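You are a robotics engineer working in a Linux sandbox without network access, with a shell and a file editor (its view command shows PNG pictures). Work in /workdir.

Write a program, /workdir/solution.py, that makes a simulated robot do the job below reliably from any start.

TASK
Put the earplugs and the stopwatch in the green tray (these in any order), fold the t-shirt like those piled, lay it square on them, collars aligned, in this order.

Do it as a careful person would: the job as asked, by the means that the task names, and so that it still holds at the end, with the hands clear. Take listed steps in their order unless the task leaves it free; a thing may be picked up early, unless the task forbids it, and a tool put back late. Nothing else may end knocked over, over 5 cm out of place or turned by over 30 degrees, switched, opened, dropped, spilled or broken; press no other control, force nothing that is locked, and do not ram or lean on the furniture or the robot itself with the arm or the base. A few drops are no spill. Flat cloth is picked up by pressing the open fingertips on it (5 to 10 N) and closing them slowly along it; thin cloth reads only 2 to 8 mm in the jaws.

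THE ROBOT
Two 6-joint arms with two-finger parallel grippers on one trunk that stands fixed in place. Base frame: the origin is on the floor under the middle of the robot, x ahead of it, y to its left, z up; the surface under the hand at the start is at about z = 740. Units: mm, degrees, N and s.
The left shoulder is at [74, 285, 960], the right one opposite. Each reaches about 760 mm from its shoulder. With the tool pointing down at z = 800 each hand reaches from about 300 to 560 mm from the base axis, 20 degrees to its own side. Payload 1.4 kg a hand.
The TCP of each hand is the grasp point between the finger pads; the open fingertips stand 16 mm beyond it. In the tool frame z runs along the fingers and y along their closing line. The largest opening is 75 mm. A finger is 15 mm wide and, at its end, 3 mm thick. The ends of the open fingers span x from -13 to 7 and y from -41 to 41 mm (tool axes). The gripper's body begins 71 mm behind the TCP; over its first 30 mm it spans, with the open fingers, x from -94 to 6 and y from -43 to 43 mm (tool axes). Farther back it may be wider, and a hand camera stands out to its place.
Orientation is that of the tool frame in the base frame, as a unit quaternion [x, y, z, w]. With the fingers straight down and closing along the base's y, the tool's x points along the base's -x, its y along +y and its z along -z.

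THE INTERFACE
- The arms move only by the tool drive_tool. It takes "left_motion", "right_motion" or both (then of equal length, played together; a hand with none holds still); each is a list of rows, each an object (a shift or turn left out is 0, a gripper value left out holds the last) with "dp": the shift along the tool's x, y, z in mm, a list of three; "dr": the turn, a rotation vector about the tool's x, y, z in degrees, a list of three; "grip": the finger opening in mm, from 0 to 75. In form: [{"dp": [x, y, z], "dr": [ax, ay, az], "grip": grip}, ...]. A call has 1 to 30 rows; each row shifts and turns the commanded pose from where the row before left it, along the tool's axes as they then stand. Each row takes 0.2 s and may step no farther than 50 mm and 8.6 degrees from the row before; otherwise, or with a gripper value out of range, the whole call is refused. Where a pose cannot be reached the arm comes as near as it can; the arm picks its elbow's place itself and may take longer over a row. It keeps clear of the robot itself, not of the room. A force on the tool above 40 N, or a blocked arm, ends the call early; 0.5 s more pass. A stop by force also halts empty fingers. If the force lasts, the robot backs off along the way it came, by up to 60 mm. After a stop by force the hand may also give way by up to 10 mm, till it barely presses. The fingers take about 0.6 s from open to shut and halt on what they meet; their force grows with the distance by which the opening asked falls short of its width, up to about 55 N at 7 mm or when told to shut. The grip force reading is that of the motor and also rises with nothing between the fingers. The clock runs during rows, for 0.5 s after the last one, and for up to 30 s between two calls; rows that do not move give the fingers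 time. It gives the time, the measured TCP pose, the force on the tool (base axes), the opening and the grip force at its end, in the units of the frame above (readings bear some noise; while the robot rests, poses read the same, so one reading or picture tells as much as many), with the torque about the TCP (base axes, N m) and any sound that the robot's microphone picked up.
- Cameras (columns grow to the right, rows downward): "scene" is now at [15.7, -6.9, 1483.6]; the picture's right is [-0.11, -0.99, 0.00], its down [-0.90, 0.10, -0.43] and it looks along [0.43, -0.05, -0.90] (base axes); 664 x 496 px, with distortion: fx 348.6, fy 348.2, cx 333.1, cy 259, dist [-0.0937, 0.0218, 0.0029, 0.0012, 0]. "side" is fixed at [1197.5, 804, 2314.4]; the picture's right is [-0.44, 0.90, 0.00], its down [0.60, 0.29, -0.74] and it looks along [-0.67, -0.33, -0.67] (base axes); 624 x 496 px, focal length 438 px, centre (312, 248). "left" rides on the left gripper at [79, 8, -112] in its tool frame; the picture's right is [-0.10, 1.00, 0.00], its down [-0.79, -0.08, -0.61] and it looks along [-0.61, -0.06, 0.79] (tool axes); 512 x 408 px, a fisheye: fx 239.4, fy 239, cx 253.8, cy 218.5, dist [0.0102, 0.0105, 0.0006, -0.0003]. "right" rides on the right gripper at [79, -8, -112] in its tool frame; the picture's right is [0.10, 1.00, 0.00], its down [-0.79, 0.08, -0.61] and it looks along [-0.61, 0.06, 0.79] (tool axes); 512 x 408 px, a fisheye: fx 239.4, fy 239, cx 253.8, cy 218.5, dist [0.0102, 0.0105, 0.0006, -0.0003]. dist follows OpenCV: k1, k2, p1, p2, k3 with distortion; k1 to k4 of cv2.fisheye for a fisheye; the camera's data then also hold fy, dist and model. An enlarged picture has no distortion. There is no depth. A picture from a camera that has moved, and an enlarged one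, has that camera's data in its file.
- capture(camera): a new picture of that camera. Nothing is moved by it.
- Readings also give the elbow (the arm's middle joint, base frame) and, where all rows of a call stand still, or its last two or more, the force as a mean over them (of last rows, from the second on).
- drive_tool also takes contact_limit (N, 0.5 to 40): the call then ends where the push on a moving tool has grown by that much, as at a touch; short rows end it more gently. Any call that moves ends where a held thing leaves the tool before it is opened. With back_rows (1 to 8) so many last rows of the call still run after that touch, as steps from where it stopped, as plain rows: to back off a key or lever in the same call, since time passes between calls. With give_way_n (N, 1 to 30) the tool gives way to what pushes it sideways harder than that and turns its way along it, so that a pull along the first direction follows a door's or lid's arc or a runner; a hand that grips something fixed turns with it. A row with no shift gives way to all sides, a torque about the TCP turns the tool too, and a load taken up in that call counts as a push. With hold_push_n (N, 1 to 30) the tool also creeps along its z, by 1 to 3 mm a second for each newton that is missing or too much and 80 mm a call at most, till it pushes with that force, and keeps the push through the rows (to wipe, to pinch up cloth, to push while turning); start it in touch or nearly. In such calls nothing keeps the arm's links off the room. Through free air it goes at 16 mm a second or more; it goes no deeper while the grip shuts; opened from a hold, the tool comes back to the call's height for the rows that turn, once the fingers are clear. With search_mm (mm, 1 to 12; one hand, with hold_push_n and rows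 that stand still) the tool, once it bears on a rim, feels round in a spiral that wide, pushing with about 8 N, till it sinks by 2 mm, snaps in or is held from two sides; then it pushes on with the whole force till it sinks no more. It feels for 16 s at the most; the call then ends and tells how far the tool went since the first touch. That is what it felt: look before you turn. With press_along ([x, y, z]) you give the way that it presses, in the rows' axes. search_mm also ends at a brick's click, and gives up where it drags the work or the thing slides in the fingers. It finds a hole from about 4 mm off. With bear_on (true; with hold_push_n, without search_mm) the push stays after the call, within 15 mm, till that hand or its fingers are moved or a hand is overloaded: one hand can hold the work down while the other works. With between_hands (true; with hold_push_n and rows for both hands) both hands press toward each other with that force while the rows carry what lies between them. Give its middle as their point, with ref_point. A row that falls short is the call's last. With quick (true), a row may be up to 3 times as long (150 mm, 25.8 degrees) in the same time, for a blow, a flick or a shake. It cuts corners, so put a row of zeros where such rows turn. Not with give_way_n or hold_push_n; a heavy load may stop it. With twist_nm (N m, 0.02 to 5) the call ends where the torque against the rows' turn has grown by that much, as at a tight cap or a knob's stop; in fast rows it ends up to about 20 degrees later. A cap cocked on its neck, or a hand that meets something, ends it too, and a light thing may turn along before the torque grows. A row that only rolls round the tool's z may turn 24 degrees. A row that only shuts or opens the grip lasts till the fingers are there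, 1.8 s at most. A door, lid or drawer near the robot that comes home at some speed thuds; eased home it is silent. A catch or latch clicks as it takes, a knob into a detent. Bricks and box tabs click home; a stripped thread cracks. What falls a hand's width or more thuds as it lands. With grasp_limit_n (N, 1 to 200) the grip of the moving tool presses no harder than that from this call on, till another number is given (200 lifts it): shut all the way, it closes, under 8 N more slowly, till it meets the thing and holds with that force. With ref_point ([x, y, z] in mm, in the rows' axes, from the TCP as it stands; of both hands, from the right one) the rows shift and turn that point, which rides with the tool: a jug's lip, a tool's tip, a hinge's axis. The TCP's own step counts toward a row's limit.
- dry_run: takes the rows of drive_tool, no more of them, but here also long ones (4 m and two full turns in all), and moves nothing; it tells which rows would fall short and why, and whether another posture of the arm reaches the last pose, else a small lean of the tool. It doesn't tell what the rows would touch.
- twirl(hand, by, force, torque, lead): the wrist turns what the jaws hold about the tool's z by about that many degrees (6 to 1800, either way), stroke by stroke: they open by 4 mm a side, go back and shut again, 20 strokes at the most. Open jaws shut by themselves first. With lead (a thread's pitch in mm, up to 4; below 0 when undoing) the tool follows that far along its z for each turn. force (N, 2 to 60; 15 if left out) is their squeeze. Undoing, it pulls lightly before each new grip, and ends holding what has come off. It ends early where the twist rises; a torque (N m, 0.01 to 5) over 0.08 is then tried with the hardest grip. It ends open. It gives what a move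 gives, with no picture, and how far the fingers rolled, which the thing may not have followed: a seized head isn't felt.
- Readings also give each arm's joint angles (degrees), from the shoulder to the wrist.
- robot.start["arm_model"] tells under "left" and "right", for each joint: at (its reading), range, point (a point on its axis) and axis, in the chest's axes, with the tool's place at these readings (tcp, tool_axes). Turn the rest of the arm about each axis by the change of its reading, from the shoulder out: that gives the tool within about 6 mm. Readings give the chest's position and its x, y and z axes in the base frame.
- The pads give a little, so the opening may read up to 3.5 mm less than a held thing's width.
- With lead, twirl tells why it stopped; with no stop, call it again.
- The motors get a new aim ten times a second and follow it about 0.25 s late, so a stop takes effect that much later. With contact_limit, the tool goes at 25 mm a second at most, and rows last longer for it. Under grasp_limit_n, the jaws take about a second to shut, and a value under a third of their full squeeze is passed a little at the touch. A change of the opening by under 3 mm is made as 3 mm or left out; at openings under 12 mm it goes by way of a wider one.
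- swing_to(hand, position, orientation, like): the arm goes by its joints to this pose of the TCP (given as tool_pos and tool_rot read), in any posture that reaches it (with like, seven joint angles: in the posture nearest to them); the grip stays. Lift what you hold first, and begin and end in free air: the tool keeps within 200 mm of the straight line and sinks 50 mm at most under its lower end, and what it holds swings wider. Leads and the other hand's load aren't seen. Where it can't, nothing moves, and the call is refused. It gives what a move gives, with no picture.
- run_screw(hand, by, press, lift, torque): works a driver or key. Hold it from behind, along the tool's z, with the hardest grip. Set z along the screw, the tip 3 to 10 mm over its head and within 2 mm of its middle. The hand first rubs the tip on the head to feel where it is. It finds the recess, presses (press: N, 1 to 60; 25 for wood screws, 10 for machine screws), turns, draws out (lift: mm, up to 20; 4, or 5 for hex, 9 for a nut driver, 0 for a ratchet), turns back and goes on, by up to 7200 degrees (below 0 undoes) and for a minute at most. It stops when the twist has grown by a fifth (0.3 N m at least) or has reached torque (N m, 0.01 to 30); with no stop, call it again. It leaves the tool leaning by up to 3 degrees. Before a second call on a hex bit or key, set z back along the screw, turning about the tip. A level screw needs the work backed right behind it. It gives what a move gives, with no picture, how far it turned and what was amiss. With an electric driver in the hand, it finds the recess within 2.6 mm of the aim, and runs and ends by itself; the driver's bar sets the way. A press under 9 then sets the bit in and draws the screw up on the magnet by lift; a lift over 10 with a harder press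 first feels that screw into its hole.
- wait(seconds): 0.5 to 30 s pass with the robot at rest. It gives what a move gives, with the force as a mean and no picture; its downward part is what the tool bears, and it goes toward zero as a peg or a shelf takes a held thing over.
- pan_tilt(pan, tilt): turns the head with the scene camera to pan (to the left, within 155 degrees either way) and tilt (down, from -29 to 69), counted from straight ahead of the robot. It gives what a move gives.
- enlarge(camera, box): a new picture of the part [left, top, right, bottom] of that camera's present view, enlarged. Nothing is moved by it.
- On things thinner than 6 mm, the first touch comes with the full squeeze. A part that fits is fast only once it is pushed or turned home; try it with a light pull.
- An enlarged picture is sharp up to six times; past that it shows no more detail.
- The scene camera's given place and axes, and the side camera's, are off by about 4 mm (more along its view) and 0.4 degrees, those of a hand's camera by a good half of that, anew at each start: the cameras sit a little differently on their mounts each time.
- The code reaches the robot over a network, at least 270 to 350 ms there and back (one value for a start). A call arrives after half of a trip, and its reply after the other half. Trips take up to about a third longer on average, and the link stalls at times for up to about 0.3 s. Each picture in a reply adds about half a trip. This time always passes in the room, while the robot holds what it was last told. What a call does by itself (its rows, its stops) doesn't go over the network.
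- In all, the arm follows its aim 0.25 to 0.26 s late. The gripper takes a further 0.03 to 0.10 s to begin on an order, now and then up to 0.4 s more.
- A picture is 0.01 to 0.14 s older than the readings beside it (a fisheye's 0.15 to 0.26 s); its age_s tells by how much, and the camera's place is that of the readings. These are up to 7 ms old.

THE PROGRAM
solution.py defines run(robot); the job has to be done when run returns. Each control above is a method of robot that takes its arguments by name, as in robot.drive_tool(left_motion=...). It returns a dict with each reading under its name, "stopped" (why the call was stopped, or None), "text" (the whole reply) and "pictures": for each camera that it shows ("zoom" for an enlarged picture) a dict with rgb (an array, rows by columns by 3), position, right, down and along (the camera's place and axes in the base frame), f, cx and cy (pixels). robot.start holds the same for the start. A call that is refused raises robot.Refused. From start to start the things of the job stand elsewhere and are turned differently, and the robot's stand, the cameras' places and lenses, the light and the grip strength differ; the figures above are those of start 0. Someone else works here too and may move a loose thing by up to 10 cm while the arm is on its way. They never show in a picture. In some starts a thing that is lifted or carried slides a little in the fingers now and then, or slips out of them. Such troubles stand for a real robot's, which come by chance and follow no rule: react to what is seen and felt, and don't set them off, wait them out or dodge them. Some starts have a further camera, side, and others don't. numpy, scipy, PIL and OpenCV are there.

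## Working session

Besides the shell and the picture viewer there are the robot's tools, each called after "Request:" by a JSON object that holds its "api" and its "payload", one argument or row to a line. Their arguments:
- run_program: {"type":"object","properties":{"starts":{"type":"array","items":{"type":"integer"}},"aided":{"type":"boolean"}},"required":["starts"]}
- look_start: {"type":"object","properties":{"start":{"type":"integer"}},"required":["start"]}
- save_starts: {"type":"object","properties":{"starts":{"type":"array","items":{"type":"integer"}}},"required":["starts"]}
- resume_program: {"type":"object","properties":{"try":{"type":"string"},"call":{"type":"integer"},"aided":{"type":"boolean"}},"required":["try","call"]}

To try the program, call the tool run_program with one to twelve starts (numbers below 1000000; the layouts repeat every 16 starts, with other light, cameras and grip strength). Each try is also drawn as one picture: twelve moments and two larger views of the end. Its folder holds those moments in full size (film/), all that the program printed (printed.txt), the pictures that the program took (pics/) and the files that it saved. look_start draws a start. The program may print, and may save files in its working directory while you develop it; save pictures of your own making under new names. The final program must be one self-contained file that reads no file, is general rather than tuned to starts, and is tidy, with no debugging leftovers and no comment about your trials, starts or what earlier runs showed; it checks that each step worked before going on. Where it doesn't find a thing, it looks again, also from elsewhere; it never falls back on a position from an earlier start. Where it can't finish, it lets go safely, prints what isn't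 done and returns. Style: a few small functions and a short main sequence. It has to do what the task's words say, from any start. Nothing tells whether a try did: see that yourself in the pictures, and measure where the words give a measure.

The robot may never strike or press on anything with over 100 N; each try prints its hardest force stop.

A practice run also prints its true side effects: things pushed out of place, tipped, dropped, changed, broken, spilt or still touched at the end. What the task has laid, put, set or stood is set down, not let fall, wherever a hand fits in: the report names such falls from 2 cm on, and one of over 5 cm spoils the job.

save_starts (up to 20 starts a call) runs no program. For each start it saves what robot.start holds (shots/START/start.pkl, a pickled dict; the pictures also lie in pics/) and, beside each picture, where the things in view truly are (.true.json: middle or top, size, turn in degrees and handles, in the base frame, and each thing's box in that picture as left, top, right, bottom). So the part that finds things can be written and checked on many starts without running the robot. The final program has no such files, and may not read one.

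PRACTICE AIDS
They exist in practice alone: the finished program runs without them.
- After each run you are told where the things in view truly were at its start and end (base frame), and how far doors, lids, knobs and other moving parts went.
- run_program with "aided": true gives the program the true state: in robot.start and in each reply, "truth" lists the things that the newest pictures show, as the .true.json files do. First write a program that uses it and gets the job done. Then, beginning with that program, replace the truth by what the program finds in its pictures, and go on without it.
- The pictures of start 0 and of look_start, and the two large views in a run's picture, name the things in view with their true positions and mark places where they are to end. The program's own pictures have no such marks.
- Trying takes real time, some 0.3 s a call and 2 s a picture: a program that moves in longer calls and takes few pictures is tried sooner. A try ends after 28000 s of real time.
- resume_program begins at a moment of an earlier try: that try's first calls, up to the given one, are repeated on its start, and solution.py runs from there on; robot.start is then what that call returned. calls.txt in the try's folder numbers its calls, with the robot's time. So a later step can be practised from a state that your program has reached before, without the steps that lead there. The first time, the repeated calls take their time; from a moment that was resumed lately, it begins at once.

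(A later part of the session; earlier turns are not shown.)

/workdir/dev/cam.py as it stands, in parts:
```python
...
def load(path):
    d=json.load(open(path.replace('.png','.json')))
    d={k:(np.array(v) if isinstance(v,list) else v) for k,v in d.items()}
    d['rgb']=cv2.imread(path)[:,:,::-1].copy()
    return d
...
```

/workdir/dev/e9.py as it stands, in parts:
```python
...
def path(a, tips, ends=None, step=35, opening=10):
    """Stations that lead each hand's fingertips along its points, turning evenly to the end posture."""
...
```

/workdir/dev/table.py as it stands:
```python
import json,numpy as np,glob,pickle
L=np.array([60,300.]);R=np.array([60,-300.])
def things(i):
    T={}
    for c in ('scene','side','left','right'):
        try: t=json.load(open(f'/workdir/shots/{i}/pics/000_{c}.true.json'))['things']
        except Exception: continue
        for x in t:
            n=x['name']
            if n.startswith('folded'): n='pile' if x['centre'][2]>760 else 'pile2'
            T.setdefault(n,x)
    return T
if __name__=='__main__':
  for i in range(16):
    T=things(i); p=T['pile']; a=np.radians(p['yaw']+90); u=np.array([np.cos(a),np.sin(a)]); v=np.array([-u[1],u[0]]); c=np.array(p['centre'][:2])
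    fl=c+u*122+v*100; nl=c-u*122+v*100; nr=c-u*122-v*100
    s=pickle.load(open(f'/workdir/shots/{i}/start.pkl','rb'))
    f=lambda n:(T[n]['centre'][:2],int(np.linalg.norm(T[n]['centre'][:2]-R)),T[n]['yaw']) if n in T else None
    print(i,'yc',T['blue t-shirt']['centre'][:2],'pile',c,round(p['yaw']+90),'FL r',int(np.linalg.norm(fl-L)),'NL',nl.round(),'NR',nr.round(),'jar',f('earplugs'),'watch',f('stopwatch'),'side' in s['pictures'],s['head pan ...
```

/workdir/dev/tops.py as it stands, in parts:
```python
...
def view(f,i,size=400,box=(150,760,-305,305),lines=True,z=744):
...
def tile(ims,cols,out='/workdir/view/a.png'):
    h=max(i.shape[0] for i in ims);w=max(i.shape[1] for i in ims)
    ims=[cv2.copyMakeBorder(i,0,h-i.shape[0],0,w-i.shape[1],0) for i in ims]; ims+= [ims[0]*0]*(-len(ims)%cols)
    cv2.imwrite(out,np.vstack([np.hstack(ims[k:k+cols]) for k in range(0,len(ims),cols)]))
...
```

Request:
{"api": "run_program", "payload": {
  "starts": [0,4,9,2,7,3,13,12,6,5,15,11],
  "aided": true
}}

```text
start 0: the program ran to its end; ended at 162 s after 75 calls; force stops 0; side effects: lab tee is still touched; picture: runs/011_start0/film.png
truly, at the start (base frame, mm): earplugs middle [576.0, -532.0, 762.0], turned -110.0 degrees; odds tray top [505.0, 320.0, 744.0], turned 0.0 degrees; stopwatch middle [500.0, -392.0, 750.0], turned 13.0 degrees; blue t-shirt middle [444.0, -70.0, 742.0], its own corners (two of the hem, then the upper outer ends) [[191.0, -261.0, 742.0], [178.0, 103.0, 742.0], [561.0, 209.0, 743.0], [580.0, -340.0, 743.0]], the middle of its top edge [668.0, -62.0, 742.0], 100% lying open; folded blue t-shirt middle [303.0, -453.0, 771.0], turned -89.0 degrees; folded blue t-shirt middle [312.0, -460.0, 750.0], turned -91.0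 degrees; green tray middle [505.0, 320.0, 757.0], turned 0.0 degrees
truly, at the end (base frame, mm): earplugs middle [576.0, -532.0, 762.0], turned -110.0 degrees; odds tray top [505.0, 320.0, 744.0], turned 0.0 degrees; stopwatch middle [500.0, -392.0, 750.0], turned 13.0 degrees; blue t-shirt middle [256.0, -452.0, 803.0], its own corners (two of the hem, then the upper outer ends) [[279.0, -560.0, 781.0], [395.0, -501.0, 783.0], [184.0, -415.0, 804.0], [261.0, -331.0, 756.0]], the middle of its top edge [225.0, -322.0, 774.0], 22% lying open; folded blue t-shirt middle [303.0, -453.0, 771.0], turned -89.0 degrees; folded blue t-shirt middle [312.0, -460.0, 750.0], turned -91.0 degrees; green tray middle [505.0, 320.0, 757.0], turned 0.0 degrees; plug-on coil middle [162.0, -1010.0, 753.0], turned -90.0 degrees
fold=99 du=9 high=0.5 x=222 sweep=0 lift=240 short=40 bite=24 flip=1.12 brush=0
l y29 l13 t27 e -3 3 0 at 1 -1 -1 F 12 | gap 4.4 end y-18 l39 t-33 1 -2 4 3.9 |
r y-26 l19 t-25 e 1 2 2 at 1 0 0 F 9 | gap 3.9 end y19 l23 t29 -3 1 0 3.7 |
box 1 w 189 l 486 taper -0.1 stray 2 5
inset 44 l y1 l20 t-172 e -14 7 2 at 1 0 0 F 9 | r y1 l20 t-180 e -16 -9 0 at 1 -1 -2 F 8 | gap 3.5 3.9 far 547 end y2 l14 t-33 -2 -2 2 3.0 | y1 l4 t30 -1 -3 4 3.7 |
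box 3 w 200 l 205 taper -0.4 stray 4 2
stance apart 19 l y20 l21 t21 e 1 5 -5 at 2 -1 2 F 10 | r y166 l37 t-15 e 9 -16 -7 at -3 -2 -5 F 7 | gap 2.1 4.8 end y-23 l29 t-65 -6 -2 5 1.8 | y155 l34 t46 -3 -3 -1 2.8 |
box -16 w 202 l 342 taper 24.4 stray 32 37
l y-17 l26 t-18 e -3 -1 -3 at 0 -4 -3 F 10 | r y-15 l23 t-12 e -1 -6 -4 at 2 1 2 F 10 | gap 0.0 3.2 over y-37 l69 t-102 -5 -1 -8 0.0 | y-6 l28 t-33 -2 7 -9 3.2 | end y-26 l62 t-63 0 -2 2 0.0 | y2 l24 t71 -4 0 -3 3.2 |

start 4: the program ran to its end; ended at 164 s after 75 calls; force stops 0; side effects: lab tee is still touched; picture: runs/011_start4/film.png
truly, at the start (base frame, mm): earplugs middle [573.0, -492.0, 762.0], turned 88.0 degrees; odds tray top [505.0, 370.0, 744.0], turned 0.0 degrees; stopwatch middle [549.0, -407.0, 750.0], turned 6.0 degrees; blue t-shirt middle [444.0, -20.0, 742.0], its own corners (two of the hem, then the upper outer ends) [[191.0, -211.0, 742.0], [178.0, 153.0, 742.0], [561.0, 259.0, 743.0], [580.0, -290.0, 743.0]], the middle of its top edge [668.0, -12.0, 742.0], 100% lying open; folded blue t-shirt middle [306.0, -377.0, 771.0], turned -85.0 degrees; folded blue t-shirt middle [320.0, -381.0, 750.0], turned -87.0 degrees
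truly, at the end (base frame, mm): earplugs middle [573.0, -492.0, 762.0], turned 88.0 degrees; odds tray top [505.0, 370.0, 744.0], turned 0.0 degrees; stopwatch middle [549.0, -407.0, 750.0], turned 6.0 degrees; blue t-shirt middle [257.0, -341.0, 792.0], its own corners (two of the hem, then the upper outer ends) [[340.0, -309.0, 800.0], [392.0, -461.0, 784.0], [244.0, -305.0, 789.0], [159.0, -279.0, 757.0]], the middle of its top edge [238.0, -264.0, 745.0], 28% lying open; folded blue t-shirt middle [306.0, -377.0, 771.0], turned -84.0 degrees; folded blue t-shirt middle [320.0, -379.0, 750.0], turned -86.0 degrees; green tray middle [505.0, 370.0, 757.0], turned 0.0 degrees; plug-on coil middle [162.0, -960.0, 753.0], turned -90.0 degrees; plug-on coil middle [162.0, -1015.0, 753.0], turned -82.0 degrees
fold=99 du=15 high=0.5 x=222 sweep=0.8 lift=240 short=40 bite=30 flip=0.97 brush=0
l y30 l10 t26 e 3 -2 5 at 3 1 2 F 10 | gap 4.4 end y-15 l30 t-29 -6 1 -1 4.2 |
r y-26 l14 t-29 e 2 5 12 at 3 0 5 F 11 | gap 4.2 end y19 l29 t27 0 1 3 4.1 |
box 2 w 195 l 488 taper -1.8 stray 3 5
inset 42 l y4 l22 t-174 e -9 6 5 at 1 -3 3 F 12 | r y1 l22 t-177 e -14 1 -3 at 3 2 3 F 12 | gap 4.6 4.4 far 531 end y3 l5 t-45 -1 -4 4 4.4 | y3 l3 t38 -1 2 4 4.4 |
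box 1 w 201 l 217 taper 1.4 stray 5 8
stance apart 26 REG 0.45 REG 0.5 l y-15 l23 t-54 e 8 -1 -4 at 1 1 -3 F 8 | r y169 l36 t-11 e 5 7 2 at 0 -1 -5 F 8 | gap 4.4 3.7 end y-21 l28 t-42 -4 -4 5 4.2 | y152 l34 t47 -4 -3 -3 3.6 |
box -25 w 159 l 320 taper 11.0 stray 34 23
REG 0.38 l y-25 l36 t-25 e 0 0 0 at -2 2 -4 F 10 | r y-24 l17 t-25 e 8 7 -3 at -3 -1 -8 F 7 | gap 0.0 4.9 over y-29 l61 t-98 -4 0 -6 0.0 | y-4 l31 t-30 3 -6 -4 4.8 | end y-14 l52 t-66 -2 -1 2 0.0 | y7 l25 t72 -6 1 -2 4.8 |

start 9: the program ran to its end; ended at 168 s after 75 calls; force stops 1, the hardest at 40 N; side effects: none; picture: runs/011_start9/film.png
truly, at the start (base frame, mm): earplugs middle [708.0, -242.0, 762.0], turned -101.0 degrees; odds tray top [505.0, 470.0, 744.0], turned 0.0 degrees; stopwatch middle [533.0, -452.0, 750.0], turned 119.0 degrees; blue t-shirt middle [444.0, 80.0, 742.0], its own corners (two of the hem, then the upper outer ends) [[191.0, -111.0, 742.0], [178.0, 253.0, 742.0], [561.0, 359.0, 743.0], [580.0, -190.0, 743.0]], the middle of its top edge [668.0, 88.0, 742.0], 100% lying open; folded blue t-shirt middle [307.0, -261.0, 771.0], turned -84.0 degrees; folded blue t-shirt middle [321.0, -264.0, 750.0], turned -87.0 degrees; plug-on coil middle [162.0, -860.0, 753.0], turned -90.0 degrees
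truly, at the end (base frame, mm): earplugs middle [708.0, -242.0, 762.0], turned -101.0 degrees; odds tray top [505.0, 470.0, 744.0], turned 0.0 degrees; stopwatch middle [533.0, -452.0, 750.0], turned 119.0 degrees; blue t-shirt middle [439.0, -98.0, 767.0], its own corners (two of the hem, then the upper outer ends) [[611.0, -84.0, 752.0], [442.0, -121.0, 769.0], [455.0, -54.0, 758.0], [423.0, -104.0, 789.0]], the middle of its top edge [515.0, -90.0, 771.0], 16% lying open; plug-on coil middle [162.0, -860.0, 753.0], turned -90.0 degrees; green tray middle [505.0, 470.0, 757.0], turned 0.0 degrees; folded blue t-shirt middle [306.0, -269.0, 771.0], turned -84.0 degrees; plug-on coil middle [162.0, -915.0, 753.0], turned -82.0 degrees; folded blue t-shirt middle [320.0, -266.0, 750.0], turned -88.0 degrees; plug-on coil middle [162.0, -973.0, 753.0], turned -96.0 degrees
fold=99 du=9 high=0.6 x=222 sweep=0.8 lift=240 short=40 bite=24 flip=roll brush=35
l y31 l3 t56 e -7 -1 6 at 2 -1 3 F 12 | gap 4.0 end y-13 l20 t-22 2 -2 8 3.8 |
r y-28 l22 t-22 e -4 -8 -5 at -1 -2 -4 F 9 | gap 1.9 end y20 l44 t30 -1 -2 3 1.9 |
box 4 w 188 l 488 taper -5.5 stray 4 33
inset 58 REG 0.56 l y6 l19 t177 e -11 -5 7 at -2 -4 16 F 28 | r y4 l16 t178 e 1 -9 -3 at 1 1 -9 F 6 | gap 4.2 2.5 far 538 end y4 l1 t-151 -4 -3 7 4.0 | y3 l9 t37 0 -1 -3 2.5 |
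box -12 w 219 l 233 taper 17.3 stray 42 11
REG 0.36 REG 0.43 l y-44 l18 t-44 e 0 0 0 at -2 -1 -5 F 8 | r y15 l48 t17 e 0 -5 1 at 4 4 11 F 11 | gap 3.1 4.2 end y-23 l27 t-62 -11 5 -3 3.1 | y156 l36 t44 8 -4 7 3.4 |
box 14 w 98 l 265 taper 22.9 stray 52 41
stance apart 3 REG 0.14 REG 0.4 l y-24 l50 t-41 e 0 0 0 at -7 6 -15 F 6 | r y19 l24 t29 e 0 0 0 at 2 3 2 F 12 | STOP close stopped in row 5 (left hand): the force on the tool passed its limit at 40 N (the readings are from after the stop); the commanded pose is now the measured one []
gap 11.8 10.7 JUMP right 0 50 apart 4 35 over y-124 l102 t-101 -1 -1 -1 11.8 | y10 l29 t18 -4 3 1 12.8 | end y-64 l82 t-84 0 1 3 11.8 | y5 l56 t91 -2 -2 -5 12.8 |

start 2: the program ran to its end; ended at 159 s after 75 calls; force stops 1, the hardest at 40 N; side effects: none; picture: runs/011_start2/film.png
truly, at the start (base frame, mm): earplugs middle [679.0, -493.0, 762.0], turned -138.0 degrees; odds tray top [505.0, 320.0, 744.0], turned 0.0 degrees; stopwatch middle [545.0, -482.0, 750.0], turned -63.0 degrees; blue t-shirt middle [444.0, -70.0, 742.0], its own corners (two of the hem, then the upper outer ends) [[191.0, -261.0, 742.0], [178.0, 103.0, 742.0], [561.0, 209.0, 743.0], [580.0, -340.0, 743.0]], the middle of its top edge [668.0, -62.0, 742.0], 100% lying open; folded blue t-shirt middle [316.0, -426.0, 771.0], turned -98.0 degrees; folded blue t-shirt middle [325.0, -442.0, 750.0], turned -101.0 degrees
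truly, at the end (base frame, mm): earplugs middle [679.0, -493.0, 762.0], turned -138.0 degrees; odds tray top [505.0, 320.0, 744.0], turned 0.0 degrees; stopwatch middle [545.0, -482.0, 750.0], turned -63.0 degrees; blue t-shirt middle [277.0, -392.0, 791.0], its own corners (two of the hem, then the upper outer ends) [[320.0, -466.0, 813.0], [394.0, -415.0, 784.0], [263.0, -371.0, 800.0], [201.0, -316.0, 775.0]], the middle of its top edge [302.0, -293.0, 747.0], 27% lying open; folded blue t-shirt middle [317.0, -424.0, 771.0], turned -97.0 degrees; folded blue t-shirt middle [325.0, -441.0, 750.0], turned -101.0 degrees; green tray middle [505.0, 320.0, 757.0], turned 0.0 degrees; plug-on coil middle [162.0, -1010.0, 753.0], turned -90.0 degrees
fold=99 du=15 high=0.6 x=228 sweep=0 lift=240 short=40 bite=30 flip=0.97 brush=35
l y31 l11 t38 e -1 3 5 at -2 1 1 F 10 | gap 2.0 end y-16 l37 t-31 -4 5 -2 1.7 |
r y-27 l15 t-25 e -3 7 4 at 2 -1 2 F 11 | gap 3.7 end y17 l23 t26 -4 -3 -1 3.7 |
box -1 w 189 l 491 taper -0.8 stray 3 5
inset 55 l y1 l15 t-178 e -13 -1 1 at 2 -2 1 F 12 | r y-2 l19 t180 e -20 -1 -1 at 1 1 -3 F 8 | gap 3.7 3.7 far 534 end y0 l12 t-35 -3 0 2 3.7 | y-1 l0 t116 -1 -1 3 3.4 |
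box 7 w 198 l 205 taper 0.9 stray 2 5
stance apart 19 REG 0.51 l y-11 l25 t-79 e 7 5 -1 at 1 0 3 F 13 | r y167 l37 t-14 e 3 -8 -2 at 0 0 0 F 9 | STOP close stopped in row 2 (left hand): the force on the tool passed its limit at 40 N (the readings are from after the stop); the commanded pose is now the measured one []
gap 36.0 36.0 end y-19 l21 t-53 -1 0 3 36.0 | y155 l35 t48 2 1 1 36.0 |
box 8 w 194 l 224 taper 11.9 stray 20 55
REG 0.47 REG 0.52 l y7 l29 t3 e 3 -4 -2 at 2 -2 -2 F 10 | r y8 l15 t11 e 1 1 -2 at 0 4 3 F 19 | gap 4.4 5.1 over y-33 l47 t-86 -2 2 -7 2.7 | y-7 l14 t28 1 0 -7 4.8 | end y-33 l58 t-64 -4 1 -5 2.7 | y-7 l24 t72 -1 -4 -9 4.8 |

start 7: the program ran to its end; ended at 162 s after 75 calls; force stops 0; side effects: none; picture: runs/011_start7/film.png
truly, at the start (base frame, mm): earplugs middle [561.0, -399.0, 762.0], turned 136.0 degrees; odds tray top [505.0, 370.0, 744.0], turned 0.0 degrees; stopwatch middle [697.0, -322.0, 750.0], turned 90.0 degrees; blue t-shirt middle [444.0, -20.0, 742.0], its own corners (two of the hem, then the upper outer ends) [[191.0, -211.0, 742.0], [178.0, 153.0, 742.0], [561.0, 259.0, 743.0], [580.0, -290.0, 743.0]], the middle of its top edge [668.0, -12.0, 742.0], 100% lying open; folded blue t-shirt middle [303.0, -379.0, 771.0], turned -80.0 degrees; folded blue t-shirt middle [316.0, -377.0, 750.0], turned -82.0 degrees
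truly, at the end (base frame, mm): earplugs middle [561.0, -399.0, 762.0], turned 136.0 degrees; odds tray top [505.0, 370.0, 744.0], turned 0.0 degrees; stopwatch middle [697.0, -322.0, 750.0], turned 90.0 degrees; blue t-shirt middle [266.0, -317.0, 806.0], its own corners (two of the hem, then the upper outer ends) [[391.0, -432.0, 791.0], [279.0, -347.0, 828.0], [255.0, -299.0, 822.0], [267.0, -277.0, 825.0]], the middle of its top edge [339.0, -282.0, 787.0], 17% lying open; folded blue t-shirt middle [303.0, -378.0, 771.0], turned -80.0 degrees; folded blue t-shirt middle [317.0, -377.0, 750.0], turned -82.0 degrees; green tray middle [505.0, 370.0, 757.0], turned 0.0 degrees; plug-on coil middle [162.0, -960.0, 753.0], turned -90.0 degrees
fold=99 du=9 high=0.5 x=228 sweep=0 lift=240 short=30 bite=30 flip=roll brush=0
l y30 l9 t34 e -1 3 7 at 3 1 3 F 11 | gap 3.7 end y-13 l29 t-30 -4 5 0 2.2 |
r y-27 l18 t-20 e -5 2 0 at 3 2 0 F 13 | gap 4.4 end y20 l31 t32 3 2 7 4.1 |
box 4 w 201 l 488 taper -5.8 stray 4 33
inset 58 l y6 l18 t-178 e -11 9 8 at 1 -2 7 F 16 | r y4 l11 t175 e -19 -6 -4 at 6 1 -9 F 4 | gap 6.3 1.9 far 535 end y5 l5 t-28 -2 -3 5 4.4 | y4 l6 t21 -5 -4 -5 1.9 |
box -19 w 245 l 227 taper 22.0 stray 21 11
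stance apart 32 REG 0.27 REG 0.54 l y-39 l32 t-49 e 0 0 0 at 1 1 0 F 12 | r y173 l39 t-7 e 12 -6 -5 at 0 -2 -4 F 10 | gap 0.0 7.0 end y-31 l38 t-72 -5 3 -3 0.0 | y157 l37 t47 4 4 2 6.3 |
box -11 w 145 l 221 taper 32.0 stray 19 8
REG 0.37 l y-11 l18 t-11 e 0 0 0 at 3 -5 7 F 13 | r y-11 l3 t95 e 0 -2 -4 at -1 -1 -4 F 9 | gap 3.7 3.7 over y-22 l53 t-103 2 0 -5 3.3 | y10 l15 t22 1 -1 -4 3.3 | end y-8 l45 t-71 -4 -1 1 3.3 | y12 l24 t71 -2 1 -4 3.3 |

start 3: the program ran to its end; ended at 161 s after 75 calls; force stops 0; side effects: none; picture: runs/011_start3/film.png
truly, at the start (base frame, mm): earplugs middle [624.0, -451.0, 762.0], turned -145.0 degrees; odds tray top [505.0, 470.0, 744.0], turned 0.0 degrees; stopwatch middle [536.0, -267.0, 750.0], turned 127.0 degrees; blue t-shirt middle [444.0, 80.0, 742.0], its own corners (two of the hem, then the upper outer ends) [[191.0, -111.0, 742.0], [178.0, 253.0, 742.0], [561.0, 359.0, 743.0], [580.0, -190.0, 743.0]], the middle of its top edge [668.0, 88.0, 742.0], 100% lying open; folded blue t-shirt middle [308.0, -247.0, 771.0], turned -92.0 degrees; folded blue t-shirt middle [317.0, -258.0, 750.0], turned -95.0 degrees; plug-on coil middle [162.0, -860.0, 753.0], turned -90.0 degrees
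truly, at the end (base frame, mm): earplugs middle [624.0, -451.0, 762.0], turned -145.0 degrees; odds tray top [505.0, 470.0, 744.0], turned 0.0 degrees; stopwatch middle [536.0, -267.0, 750.0], turned 127.0 degrees; blue t-shirt middle [290.0, -265.0, 809.0], its own corners (two of the hem, then the upper outer ends) [[279.0, -115.0, 779.0], [358.0, -264.0, 785.0], [227.0, -253.0, 804.0], [324.0, -269.0, 810.0]], the middle of its top edge [305.0, -223.0, 802.0], 18% lying open; plug-on coil middle [162.0, -860.0, 753.0], turned -90.0 degrees; green tray middle [505.0, 470.0, 757.0], turned 0.0 degrees; plug-on coil middle [162.0, -915.0, 753.0], turned -82.0 degrees; folded blue t-shirt middle [288.0, -298.0, 750.0], turned -107.0 degrees; folded blue t-shirt middle [297.0, -246.0, 771.0], turned -89.0 degrees; plug-on coil middle [162.0, -973.0, 753.0], turned -96.0 degrees
fold=99 du=15 high=0.5 x=228 sweep=0.8 lift=240 short=30 bite=24 flip=1.12 brush=0
l y32 l12 t19 e -1 -14 -1 at 3 1 0 F 9 | gap 3.5 end y-12 l19 t-27 -2 0 -1 3.1 |
r y-25 l23 t-26 e 0 -6 1 at 0 -1 -1 F 11 | gap 3.9 end y22 l44 t32 0 -3 3 3.5 |
box 4 w 187 l 477 taper -4.8 stray 5 33
inset 64 l y7 l21 t-167 e 2 0 0 at 2 -2 -3 F 7 | r y6 l14 t-174 e 2 -9 -1 at -2 0 -3 F 10 | gap 3.9 3.1 far 546 end y4 l0 t164 -2 -2 3 3.5 | y4 l14 t37 0 0 0 3.1 |
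box -7 w 208 l 217 taper 7.6 stray 11 13
REG 0.56 REG 0.25 l y-38 l39 t-39 e -8 2 -6 at 4 -1 3 F 10 | r y17 l46 t17 e 0 0 0 at 3 3 6 F 12 | gap 3.1 3.5 STOP rise None ['righthed as far as the arm can: row 17 (row 17: the arm would meet the other arm; short by 10.0 mm and 3.0 degrees)']
STOP rise None ['left oached as far as the arm can: row 1 (row 1: the arm would meet the other arm; short by 9.0 mm and 2.0 degrees)']
end y-20 l26 t-47 3 -6 -4 3.1 | y158 l36 t47 12 -6 19 3.1 |
box -41 w 136 l 173 taper -23.4 stray 59 25
REG 0.11 REG 0.15 l y-41 l40 t-41 e 0 0 0 at 6 -8 11 F 16 | r y-45 l34 t135 e 0 0 0 at -5 10 25 F 21 | gap 3.9 5.1 JUMP left 0 59 STOP carry None ["left d as far as the arm can: row 11 (row 11: the arm would meet the robot's body; short by 5.0 mm and 1.0 degrees)"]
over y-101 l89 t-102 2 -2 -9 2.3 | y-2 l15 t19 10 -7 17 5.1 | end y-39 l62 t-81 -6 -5 9 2.3 | y0 l46 t85 5 -3 2 5.1 |

start 13: the program ran to its end; ended at 164 s after 75 calls; force stops 0; side effects: none; picture: runs/011_start13/film.png
truly, at the start (base frame, mm): earplugs middle [772.0, -371.0, 762.0], turned 26.0 degrees; odds tray top [505.0, 320.0, 744.0], turned 0.0 degrees; stopwatch middle [550.0, -468.0, 750.0], turned -4.0 degrees; blue t-shirt middle [444.0, -70.0, 742.0], its own corners (two of the hem, then the upper outer ends) [[191.0, -261.0, 742.0], [178.0, 103.0, 742.0], [561.0, 209.0, 743.0], [580.0, -340.0, 743.0]], the middle of its top edge [668.0, -62.0, 742.0], 100% lying open; folded blue t-shirt middle [327.0, -453.0, 771.0], turned -91.0 degrees; folded blue t-shirt middle [336.0, -462.0, 750.0], turned -94.0 degrees; green tray middle [505.0, 320.0, 757.0], turned 0.0 degrees
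truly, at the end (base frame, mm): earplugs middle [772.0, -371.0, 762.0], turned 26.0 degrees; odds tray top [505.0, 320.0, 744.0], turned 0.0 degrees; stopwatch middle [550.0, -468.0, 750.0], turned -4.0 degrees; blue t-shirt middle [267.0, -351.0, 775.0], its own corners (two of the hem, then the upper outer ends) [[290.0, -503.0, 803.0], [296.0, -429.0, 819.0], [288.0, -305.0, 755.0], [217.0, -237.0, 762.0]], the middle of its top edge [291.0, -197.0, 742.0], 30% lying open; folded blue t-shirt middle [327.0, -450.0, 771.0], turned -91.0 degrees; folded blue t-shirt middle [336.0, -459.0, 750.0], turned -93.0 degrees; green tray middle [505.0, 320.0, 757.0], turned 0.0 degrees; plug-on coil middle [162.0, -1010.0, 753.0], turned -90.0 degrees
fold=103 du=9 high=0.6 x=222 sweep=0.8 lift=240 short=30 bite=30 flip=roll brush=35
l y29 l11 t31 e -4 -3 4 at 2 0 1 F 9 | gap 4.0 end y-17 l34 t-31 -5 2 -2 4.0 |
r y-26 l16 t-31 e -4 2 4 at 0 0 0 F 10 | gap 3.6 end y18 l24 t21 0 1 5 3.6 |
box 1 w 188 l 483 taper -0.2 stray 1 4
inset 57 REG 0.56 l y1 l20 t-178 e -20 3 5 at 3 -3 3 F 12 | r y-1 l20 t179 e -10 1 -1 at 2 2 0 F 10 | gap 7.6 3.6 far 519 end y2 l12 t-36 -4 -4 6 7.2 | y1 l0 t154 -2 0 1 3.6 |
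box -11 w 201 l 202 taper 3.8 stray 8 7
stance apart 18 REG 0.37 REG 0.56 l y-41 l31 t-72 e 0 0 0 at 2 2 5 F 13 | r y165 l38 t-18 e 3 -12 -6 at -1 -1 -4 F 8 | gap 0.0 4.0 end y-42 l37 t-68 0 0 3 0.0 | y154 l36 t45 0 0 2 3.2 |
box 15 w 188 l 210 taper -8.1 stray 43 20
REG 0.56 l y13 l8 t0 e 2 -2 -9 at 2 -1 -6 F 7 | r y15 l15 t15 e 0 -3 -3 at 5 3 3 F 12 | gap 6.8 3.6 over y-61 l75 t-102 -1 1 -6 6.0 | y-1 l15 t26 -5 4 -3 3.6 | end y-36 l68 t-67 -1 1 3 6.0 | y0 l24 t70 -5 -2 -1 3.6 |

start 12: the program ran to its end; ended at 112 s after 54 calls; force stops 0; side effects: lab tee is still touched; picture: runs/011_start12/film.png
truly, at the start (base frame, mm): earplugs middle [708.0, -354.0, 762.0], turned -62.0 degrees; odds tray top [505.0, 370.0, 744.0], turned 0.0 degrees; stopwatch middle [534.0, -364.0, 750.0], turned -90.0 degrees; blue t-shirt middle [444.0, -20.0, 742.0], its own corners (two of the hem, then the upper outer ends) [[191.0, -211.0, 742.0], [178.0, 153.0, 742.0], [561.0, 259.0, 743.0], [580.0, -290.0, 743.0]], the middle of its top edge [668.0, -12.0, 742.0], 100% lying open; folded blue t-shirt middle [297.0, -413.0, 771.0], turned -94.0 degrees; folded blue t-shirt middle [306.0, -425.0, 750.0], turned -96.0 degrees; green tray middle [505.0, 370.0, 757.0], turned 0.0 degrees
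truly, at the end (base frame, mm): earplugs middle [708.0, -354.0, 762.0], turned -62.0 degrees; odds tray top [505.0, 370.0, 744.0], turned 0.0 degrees; stopwatch middle [534.0, -364.0, 750.0], turned -90.0 degrees; blue t-shirt middle [433.0, 21.0, 764.0], its own corners (two of the hem, then the upper outer ends) [[505.0, -27.0, 753.0], [445.0, 45.0, 758.0], [469.0, 63.0, 780.0], [444.0, 18.0, 775.0]], the middle of its top edge [532.0, 17.0, 745.0], 22% lying open; folded blue t-shirt middle [297.0, -413.0, 771.0], turned -94.0 degrees; folded blue t-shirt middle [306.0, -425.0, 750.0], turned -96.0 degrees
fold=103 du=15 high=0.6 x=222 sweep=0 lift=240 short=30 bite=24 flip=1.12 brush=35
l y31 l11 t23 e 2 3 2 at 2 0 0 F 14 | gap 3.7 end y-13 l28 t-29 -7 2 -4 3.3 |
r y-27 l19 t-24 e 4 10 -2 at 0 0 -4 F 11 | gap 3.7 end y18 l29 t27 -2 -3 -4 1.9 |
box 5 w 203 l 482 taper -2.5 stray 4 36
inset 52 REG 0.53 REG 0.59 l y5 l23 t-171 e 3 7 1 at 0 -3 1 F 9 | r y5 l17 t180 e 7 2 -4 at 2 2 -6 F 6 | gap 4.4 4.1 far 550 end y5 l6 t-43 4 -2 3 4.4 | y5 l6 t29 0 -1 -1 3.7 |
box -11 w 224 l 219 taper 13.0 stray 1 8
REG 0.49 REG 0.52 l y-32 l24 t-34 e -2 7 -3 at 1 0 -1 F 14 | r y169 l37 t-11 e 10 -5 -5 at -1 -3 -3 F 6 | gap 1.5 5.2 STOP rise None ['left hed as far as the arm can: row 15 (row 15: the arm would meet the other arm; short by 12.0 mm and 3.0 degrees)']
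Error ^^^^^^^^^^^^^^^^^^^^^^^^^^^^^^^^^^^^^
           ~~~~~~~~~~~~^^
Refused: the controller broke the call off; the robot may have moved

start 6: the program ran to its end; ended at 163 s after 74 calls; force stops 0; side effects: none; picture: runs/011_start6/film.png
truly, at the start (base frame, mm): earplugs middle [702.0, -249.0, 762.0], turned -159.0 degrees; odds tray top [505.0, 470.0, 744.0], turned 0.0 degrees; stopwatch middle [543.0, -313.0, 750.0], turned -127.0 degrees; blue t-shirt middle [444.0, 80.0, 742.0], its own corners (two of the hem, then the upper outer ends) [[191.0, -111.0, 742.0], [178.0, 253.0, 742.0], [561.0, 359.0, 743.0], [580.0, -190.0, 743.0]], the middle of its top edge [668.0, 88.0, 742.0], 100% lying open; folded blue t-shirt middle [312.0, -266.0, 771.0], turned -88.0 degrees; folded blue t-shirt middle [322.0, -273.0, 750.0], turned -90.0 degrees
truly, at the end (base frame, mm): earplugs middle [702.0, -249.0, 762.0], turned -159.0 degrees; odds tray top [505.0, 470.0, 744.0], turned 0.0 degrees; stopwatch middle [543.0, -313.0, 750.0], turned -127.0 degrees; blue t-shirt middle [254.0, -232.0, 793.0], its own corners (two of the hem, then the upper outer ends) [[304.0, -259.0, 794.0], [345.0, -279.0, 783.0], [258.0, -181.0, 798.0], [157.0, -169.0, 758.0]], the middle of its top edge [218.0, -104.0, 745.0], 24% lying open; plug-on coil middle [162.0, -860.0, 753.0], turned -90.0 degrees; green tray middle [505.0, 470.0, 757.0], turned 0.0 degrees; plug-on coil middle [162.0, -915.0, 753.0], turned -82.0 degrees; folded blue t-shirt middle [311.0, -268.0, 771.0], turned -91.0 degrees; plug-on coil middle [162.0, -973.0, 753.0], turned -96.0 degrees; folded blue t-shirt middle [322.0, -273.0, 750.0], turned -91.0 degrees
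fold=103 du=9 high=0.5 x=222 sweep=0 lift=240 short=40 bite=24 flip=0.97 brush=0
l y32 l10 t31 e -1 2 5 at 1 0 2 F 11 | gap 4.2 end y-12 l18 t-25 -2 0 0 3.8 |
r y-25 l21 t-28 e 2 1 5 at 3 0 -1 F 10 | gap 3.0 end y21 l43 t28 -3 -3 1 3.0 |
box 1 w 185 l 491 taper -2.7 stray 2 3
inset 51 l y4 l22 t-175 e -14 5 4 at -2 -1 4 F 14 | r y3 l19 t-176 e -14 2 0 at 2 1 3 F 11 | gap 4.6 4.9 far 532 end y1 l1 t-142 -3 -2 1 4.2 | y1 l13 t31 -1 -2 1 4.6 |
box -5 w 202 l 203 taper 10.7 stray 10 10
REG 0.55 l y-40 l33 t-44 e 4 3 -5 at -3 -1 -5 F 8 | r y15 l48 t14 e 0 5 -1 at 2 -1 -1 F 10 | gap 2.7 2.7 end y-20 l22 t-55 -6 -1 1 1.5 | y154 l35 t45 3 -3 1 1.9 |
box 12 w 159 l 238 taper -14.2 stray 60 74
stance apart 21 REG 0.42 REG 0.32 l y4 l36 t-20 e 1 1 -5 at -1 0 -4 F 13 | r y16 l44 t16 e 0 0 0 at -4 1 -6 F 8 | gap 1.5 3.8 JUMP right 0 53 over y-93 l88 t-97 -3 -1 -6 0.8 | y2 l19 t12 -1 0 2 2.3 | end y-40 l65 t-81 -1 -2 4 0.8 | y4 l24 t71 -1 -2 -3 2.3 |

start 5: the program ran to its end; ended at 166 s after 82 calls; force stops 0; side effects: none; picture: runs/011_start5/film.png
truly, at the start (base frame, mm): earplugs middle [577.0, -360.0, 762.0], turned -34.0 degrees; odds tray top [555.0, 370.0, 744.0], turned 0.0 degrees; stopwatch middle [571.0, -466.0, 750.0], turned -107.0 degrees; blue t-shirt middle [494.0, -20.0, 742.0], its own corners (two of the hem, then the upper outer ends) [[241.0, -211.0, 742.0], [228.0, 153.0, 742.0], [611.0, 259.0, 743.0], [630.0, -290.0, 743.0]], the middle of its top edge [718.0, -12.0, 742.0], 100% lying open; folded blue t-shirt middle [360.0, -378.0, 771.0], turned -95.0 degrees; folded blue t-shirt middle [369.0, -391.0, 750.0], turned -98.0 degrees
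truly, at the end (base frame, mm): earplugs middle [577.0, -360.0, 762.0], turned -34.0 degrees; odds tray top [555.0, 370.0, 744.0], turned 0.0 degrees; stopwatch middle [571.0, -466.0, 750.0], turned -107.0 degrees; blue t-shirt middle [309.0, -327.0, 780.0], its own corners (two of the hem, then the upper outer ends) [[229.0, -100.0, 752.0], [416.0, -254.0, 748.0], [330.0, -501.0, 741.0], [426.0, -324.0, 789.0]], the middle of its top edge [448.0, -408.0, 783.0], 42% lying open; folded blue t-shirt middle [360.0, -378.0, 771.0], turned -95.0 degrees; folded blue t-shirt middle [369.0, -391.0, 750.0], turned -98.0 degrees; plug-on coil middle [212.0, -960.0, 753.0], turned -90.0 degrees; green tray middle [555.0, 370.0, 757.0], turned 0.0 degrees; plug-on coil middle [212.0, -1015.0, 753.0], turned -82.0 degrees
fold=103 du=15 high=0.5 x=228 sweep=0.8 lift=240 short=40 bite=30 flip=1.12 brush=0
l y30 l21 t35 e -3 -8 17 at 5 -1 5 F 10 | gap 3.1 end y-15 l41 t-22 -2 1 0 2.9 |
r y-25 l32 t-29 e 1 5 3 at 4 1 2 F 10 | gap 2.7 end y23 l42 t26 -1 0 2 2.7 |
box 2 w 197 l 491 taper -1.8 stray 3 7
inset 24 REG 0.57 l y5 l6 t166 e -8 -11 0 at 2 1 -2 F 10 | r y4 l4 t-137 e -14 -8 -1 at 0 0 0 F 13 | STOP close None ['rightoached as far as the arm can: row 6 (row 6: the arm would meet the other arm; short by 5.0 mm and 1.0 degrees)']
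STOP close stopped in row 1 (left hand): the arm was blocked (arm near the other arm); the commanded pose is now the measured one ['left ached as far as the arm can: row 1 (row 1: the arm would meet the other arm; short by 11.0 mm and 2.0 degrees)', 'rightached as far as the arm can: row 1 (row 1: the arm would meet the other arm; short by 10.0 mm and 1.0 degrees)']
STOP close None ['left ached as far as the arm can: row 1 (row 1: the arm would meet the other arm; short by 16.0 mm and 3.0 degrees)', 'rightached as far as the arm can: row 1 (row 1: the arm would meet the other arm; short by 10.0 mm and 1.0 degrees)']
gap 5.2 4.2 STOP lift None ['rightached as far as the arm can: row 1 (row 1: the arm would meet the other arm; short by 23.0 mm and 1.0 degrees)']
STOP lift None ['rightoached as far as the arm can: row 1 (row 1: the arm would meet the other arm; short by 8.0 mm and 0.0 degrees)']
STOP lift None ['rightached as far as the arm can: row 1 (row 1: the arm would meet the other arm; short by 28.0 mm and 1.0 degrees)']
STOP lift None ['rightached as far as the arm can: row 1 (row 1: the arm would meet the other arm; short by 26.0 mm and 1.0 degrees)']
STOP lift None ['rightoached as far as the arm can: row 1 (row 1: the arm would meet the other arm; short by 6.0 mm and 0.0 degrees)']
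far 539 STOP hem None ['rightached as far as the arm can: row 1 (row 1: the arm would meet the other arm; short by 16.0 mm and 0.0 degrees)']
end y4 l3 t-32 -4 8 13 5.0 | y2 l7 t29 10 3 18 4.2 |
box 4 w 202 l 274 taper -0.9 stray 2 9
REG 0.23 REG 0.51 l y-16 l38 t-16 e 0 0 0 at -10 6 -16 F 7 | r y11 l47 t9 e 3 -4 0 at 2 8 10 F 10 | gap 3.6 4.6 end y-19 l50 t-32 1 1 23 3.6 | y149 l37 t42 11 0 20 3.8 |
box 22 w 167 l 255 taper 23.8 stray 21 39
REG 0.21 l y18 l46 t18 e 0 0 0 at -7 2 -13 F 6 | r y22 l45 t20 e 0 -4 -1 at -1 0 -1 F 9 | gap 4.4 3.8 over y-28 l47 t-83 -1 2 5 4.2 | y-6 l17 t10 -2 -2 3 3.6 | end y-28 l60 t-60 4 6 7 4.2 | y-3 l26 t69 4 7 6 3.6 |

start 15: the program ran to its end; ended at 170 s after 75 calls; force stops 0; side effects: none; picture: runs/011_start15/film.png
truly, at the start (base frame, mm): earplugs middle [689.0, -348.0, 762.0], turned 107.0 degrees; odds tray top [505.0, 470.0, 744.0], turned 0.0 degrees; stopwatch middle [464.0, -489.0, 750.0], turned 71.0 degrees; blue t-shirt middle [444.0, 80.0, 742.0], its own corners (two of the hem, then the upper outer ends) [[191.0, -111.0, 742.0], [178.0, 253.0, 742.0], [561.0, 359.0, 743.0], [580.0, -190.0, 743.0]], the middle of its top edge [668.0, 88.0, 742.0], 100% lying open; folded blue t-shirt middle [335.0, -284.0, 771.0], turned -107.0 degrees; folded blue t-shirt middle [341.0, -295.0, 750.0], turned -110.0 degrees; plug-on coil middle [162.0, -860.0, 753.0], turned -90.0 degrees; plug-on coil middle [162.0, -915.0, 753.0], turned -82.0 degrees
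truly, at the end (base frame, mm): earplugs middle [689.0, -348.0, 762.0], turned 107.0 degrees; odds tray top [505.0, 470.0, 744.0], turned 0.0 degrees; stopwatch middle [464.0, -489.0, 750.0], turned 71.0 degrees; blue t-shirt middle [313.0, -260.0, 805.0], its own corners (two of the hem, then the upper outer ends) [[410.0, -381.0, 783.0], [279.0, -300.0, 820.0], [365.0, -241.0, 796.0], [288.0, -266.0, 832.0]], the middle of its top edge [365.0, -317.0, 820.0], 20% lying open; plug-on coil middle [162.0, -860.0, 753.0], turned -90.0 degrees; green tray middle [505.0, 470.0, 757.0], turned 0.0 degrees; plug-on coil middle [162.0, -915.0, 753.0], turned -82.0 degrees; folded blue t-shirt middle [335.0, -284.0, 771.0], turned -107.0 degrees; folded blue t-shirt middle [341.0, -295.0, 750.0], turned -110.0 degrees; plug-on coil middle [162.0, -973.0, 753.0], turned -96.0 degrees
fold=103 du=9 high=0.6 x=228 sweep=0.8 lift=240 short=40 bite=24 flip=0.97 brush=35
l y29 l11 t39 e 7 3 5 at 1 1 1 F 10 | gap 3.9 end y-15 l16 t-22 -7 1 -2 3.9 |
r y-28 l23 t-28 e -4 -3 2 at 4 1 2 F 8 | gap 3.9 end y20 l46 t31 0 0 8 3.9 |
box 7 w 201 l 482 taper -7.1 stray 5 38
inset 62 REG 0.54 l y5 l24 t-174 e 0 -5 3 at -2 -2 3 F 12 | r y6 l9 t-176 e 0 -4 0 at -1 1 -4 F 9 | gap 4.4 3.7 far 547 end y7 l1 t-108 -2 2 0 3.7 | y5 l12 t34 -2 -1 0 3.7 |
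box -9 w 223 l 247 taper 12.3 stray 17 22
stance apart 36 REG 0.46 REG 0.31 l y-20 l18 t-56 e 1 -4 2 at 0 1 0 F 13 | r y11 l46 t11 e 0 0 0 at 2 4 9 F 9 | gap 1.2 3.9 end y-13 l22 t-31 -9 -2 2 0.9 | y158 l34 t47 0 -5 -5 3.5 |
box 41 w 80 l 258 taper 4.6 stray 16 48
stance apart -8 REG 0.21 REG 0.18 l y82 l35 t-86 e 0 0 0 at -1 3 -7 F 10 | r y90 l49 t90 e 0 0 0 at 1 2 3 F 10 | gap 2.3 3.7 apart 0 4 apart 1 4 apart 2 2 apart 3 0 apart 4 -1 apart 0 6 apart 1 1 apart 2 2 apart 3 0 apart 4 -3 JUMP left 4 88 over y-52 l67 t-58 1 3 -14 2.3 | y-19 l15 t22 -4 -1 -7 3.2 | apart 0 -2 apart 1 -2 apart 2 -3 apart 3 -3 apart 4 -4 apart 5 -4 end y-42 l51 t-53 3 3 -2 2.3 | y-17 l23 t72 -8 -4 -7 3.2 |
JUMP left 0 49

start 11: the program ran to its end; ended at 169 s after 74 calls; force stops 0; side effects: none; picture: runs/011_start11/film.png
truly, at the start (base frame, mm): earplugs middle [555.0, -331.0, 762.0], turned -1.0 degrees; odds tray top [555.0, 470.0, 744.0], turned 0.0 degrees; stopwatch middle [561.0, -462.0, 750.0], turned 17.0 degrees; blue t-shirt middle [494.0, 80.0, 742.0], its own corners (two of the hem, then the upper outer ends) [[241.0, -111.0, 742.0], [228.0, 253.0, 742.0], [611.0, 359.0, 743.0], [630.0, -190.0, 743.0]], the middle of its top edge [718.0, 88.0, 742.0], 100% lying open; folded blue t-shirt middle [347.0, -315.0, 771.0], turned -96.0 degrees; folded blue t-shirt middle [356.0, -328.0, 750.0], turned -98.0 degrees; plug-on coil middle [212.0, -860.0, 753.0], turned -90.0 degrees
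truly, at the end (base frame, mm): earplugs middle [555.0, -331.0, 762.0], turned -1.0 degrees; odds tray top [555.0, 470.0, 744.0], turned 0.0 degrees; stopwatch middle [561.0, -462.0, 750.0], turned 17.0 degrees; blue t-shirt middle [257.0, -346.0, 771.0], its own corners (two of the hem, then the upper outer ends) [[395.0, -258.0, 799.0], [176.0, -187.0, 757.0], [185.0, -347.0, 645.0], [191.0, -353.0, 753.0]], the middle of its top edge [195.0, -395.0, 756.0], 32% lying open; plug-on coil middle [212.0, -860.0, 753.0], turned -90.0 degrees; plug-on coil middle [212.0, -915.0, 753.0], turned -82.0 degrees; green tray middle [555.0, 470.0, 757.0], turned 0.0 degrees; folded blue t-shirt middle [348.0, -315.0, 771.0], turned -96.0 degrees; folded blue t-shirt middle [356.0, -329.0, 750.0], turned -98.0 degrees; plug-on coil middle [212.0, -973.0, 753.0], turned -96.0 degrees; plug-on coil middle [212.0, -1028.0, 753.0], turned -86.0 degrees
fold=103 du=15 high=0.6 x=228 sweep=0 lift=240 short=40 bite=30 flip=roll brush=35
l y31 l25 t33 e 11 1 6 at 2 1 1 F 11 | gap 3.9 end y-13 l31 t-14 -2 2 -1 3.6 |
r y-22 l36 t-22 e 15 0 13 at 7 1 1 F 9 | gap 3.1 end y-1 l52 t29 -3 -2 2 2.5 |
box 1 w 187 l 495 taper -1.7 stray 3 3
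inset 24 l y2 l6 t-177 e -2 -1 3 at 0 -1 3 F 13 | r y-0 l4 t-156 e -1 -2 0 at 0 1 4 F 12 | gap 3.9 4.5 far 572 end y1 l4 t-24 -1 -2 2 3.6 | y3 l18 t29 -2 -1 3 4.5 |
box 0 w 194 l 222 taper 2.1 stray 10 7
REG 0.44 REG 0.46 l y-36 l34 t-42 e 5 4 2 at 1 -2 2 F 11 | r y11 l46 t9 e 8 0 3 at 3 1 -2 F 10 | gap 1.4 3.6 STOP rise stopped in row 8 (left hand): the held thing left the tool; the commanded pose is now the measured one []
end y-26 l35 t-46 0 1 1 0.6 | y146 l35 t44 -7 -1 -6 3.4 |
box 9 w 204 l 244 taper -1.2 stray 13 30
REG 0.59 l y7 l23 t4 e 12 -2 -1 at 5 -4 0 F 10 | r y10 l23 t15 e 14 -2 4 at 5 3 -3 F 10 | gap 7.6 3.6 over y-29 l45 t-84 1 0 -3 7.0 | y-6 l16 t15 -5 7 -3 3.4 | end y-26 l45 t-70 -2 2 -1 7.0 | y-6 l26 t73 -11 5 -9 3.4 |
```

```bash
cd /workdir; cat > dev/seq.py <<'E'
"""plan views of the scene looks: RUN COLS SIZE idx,idx starts... (scene zooms only)"""
import sys,glob,json,numpy as np
sys.path.insert(0,'/workdir/dev')
from tops import view,tile
def zooms(run,s,cam='scene'):
    fs=sorted(glob.glob(f'/workdir/runs/{run}_start{s}/pics/*_zoom.png'))
    pos=lambda f:json.load(open(f[:-3]+'json'))['position']
    kind=lambda p:'side' if p[2]>2000 else 'scene' if p[2]>1400 else 'hand'
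    return [f for f in fs if kind(pos(f))==cam]
if __name__=='__main__':
    run,cols,size,idx=sys.argv[1],int(sys.argv[2]),int(sys.argv[3]),[int(x) for x in sys.argv[4].split(',')]
    ims=[]
    for s in sys.argv[5:]:
        fs=zooms(run,s)
        ims+=[view(fs[k],int(s),size,box=(170,740,-285,285),lines=k<3) if -len(fs)<=k<len(fs) else np.zeros((size,size,3),np.uint8) for k in idx]
    tile(ims,cols)
E
python3 dev/seq.py 011 6 260 2,4,5 0 4 9 2 7 3 13 12 6 5 15 11
```

```text
(no output)
```

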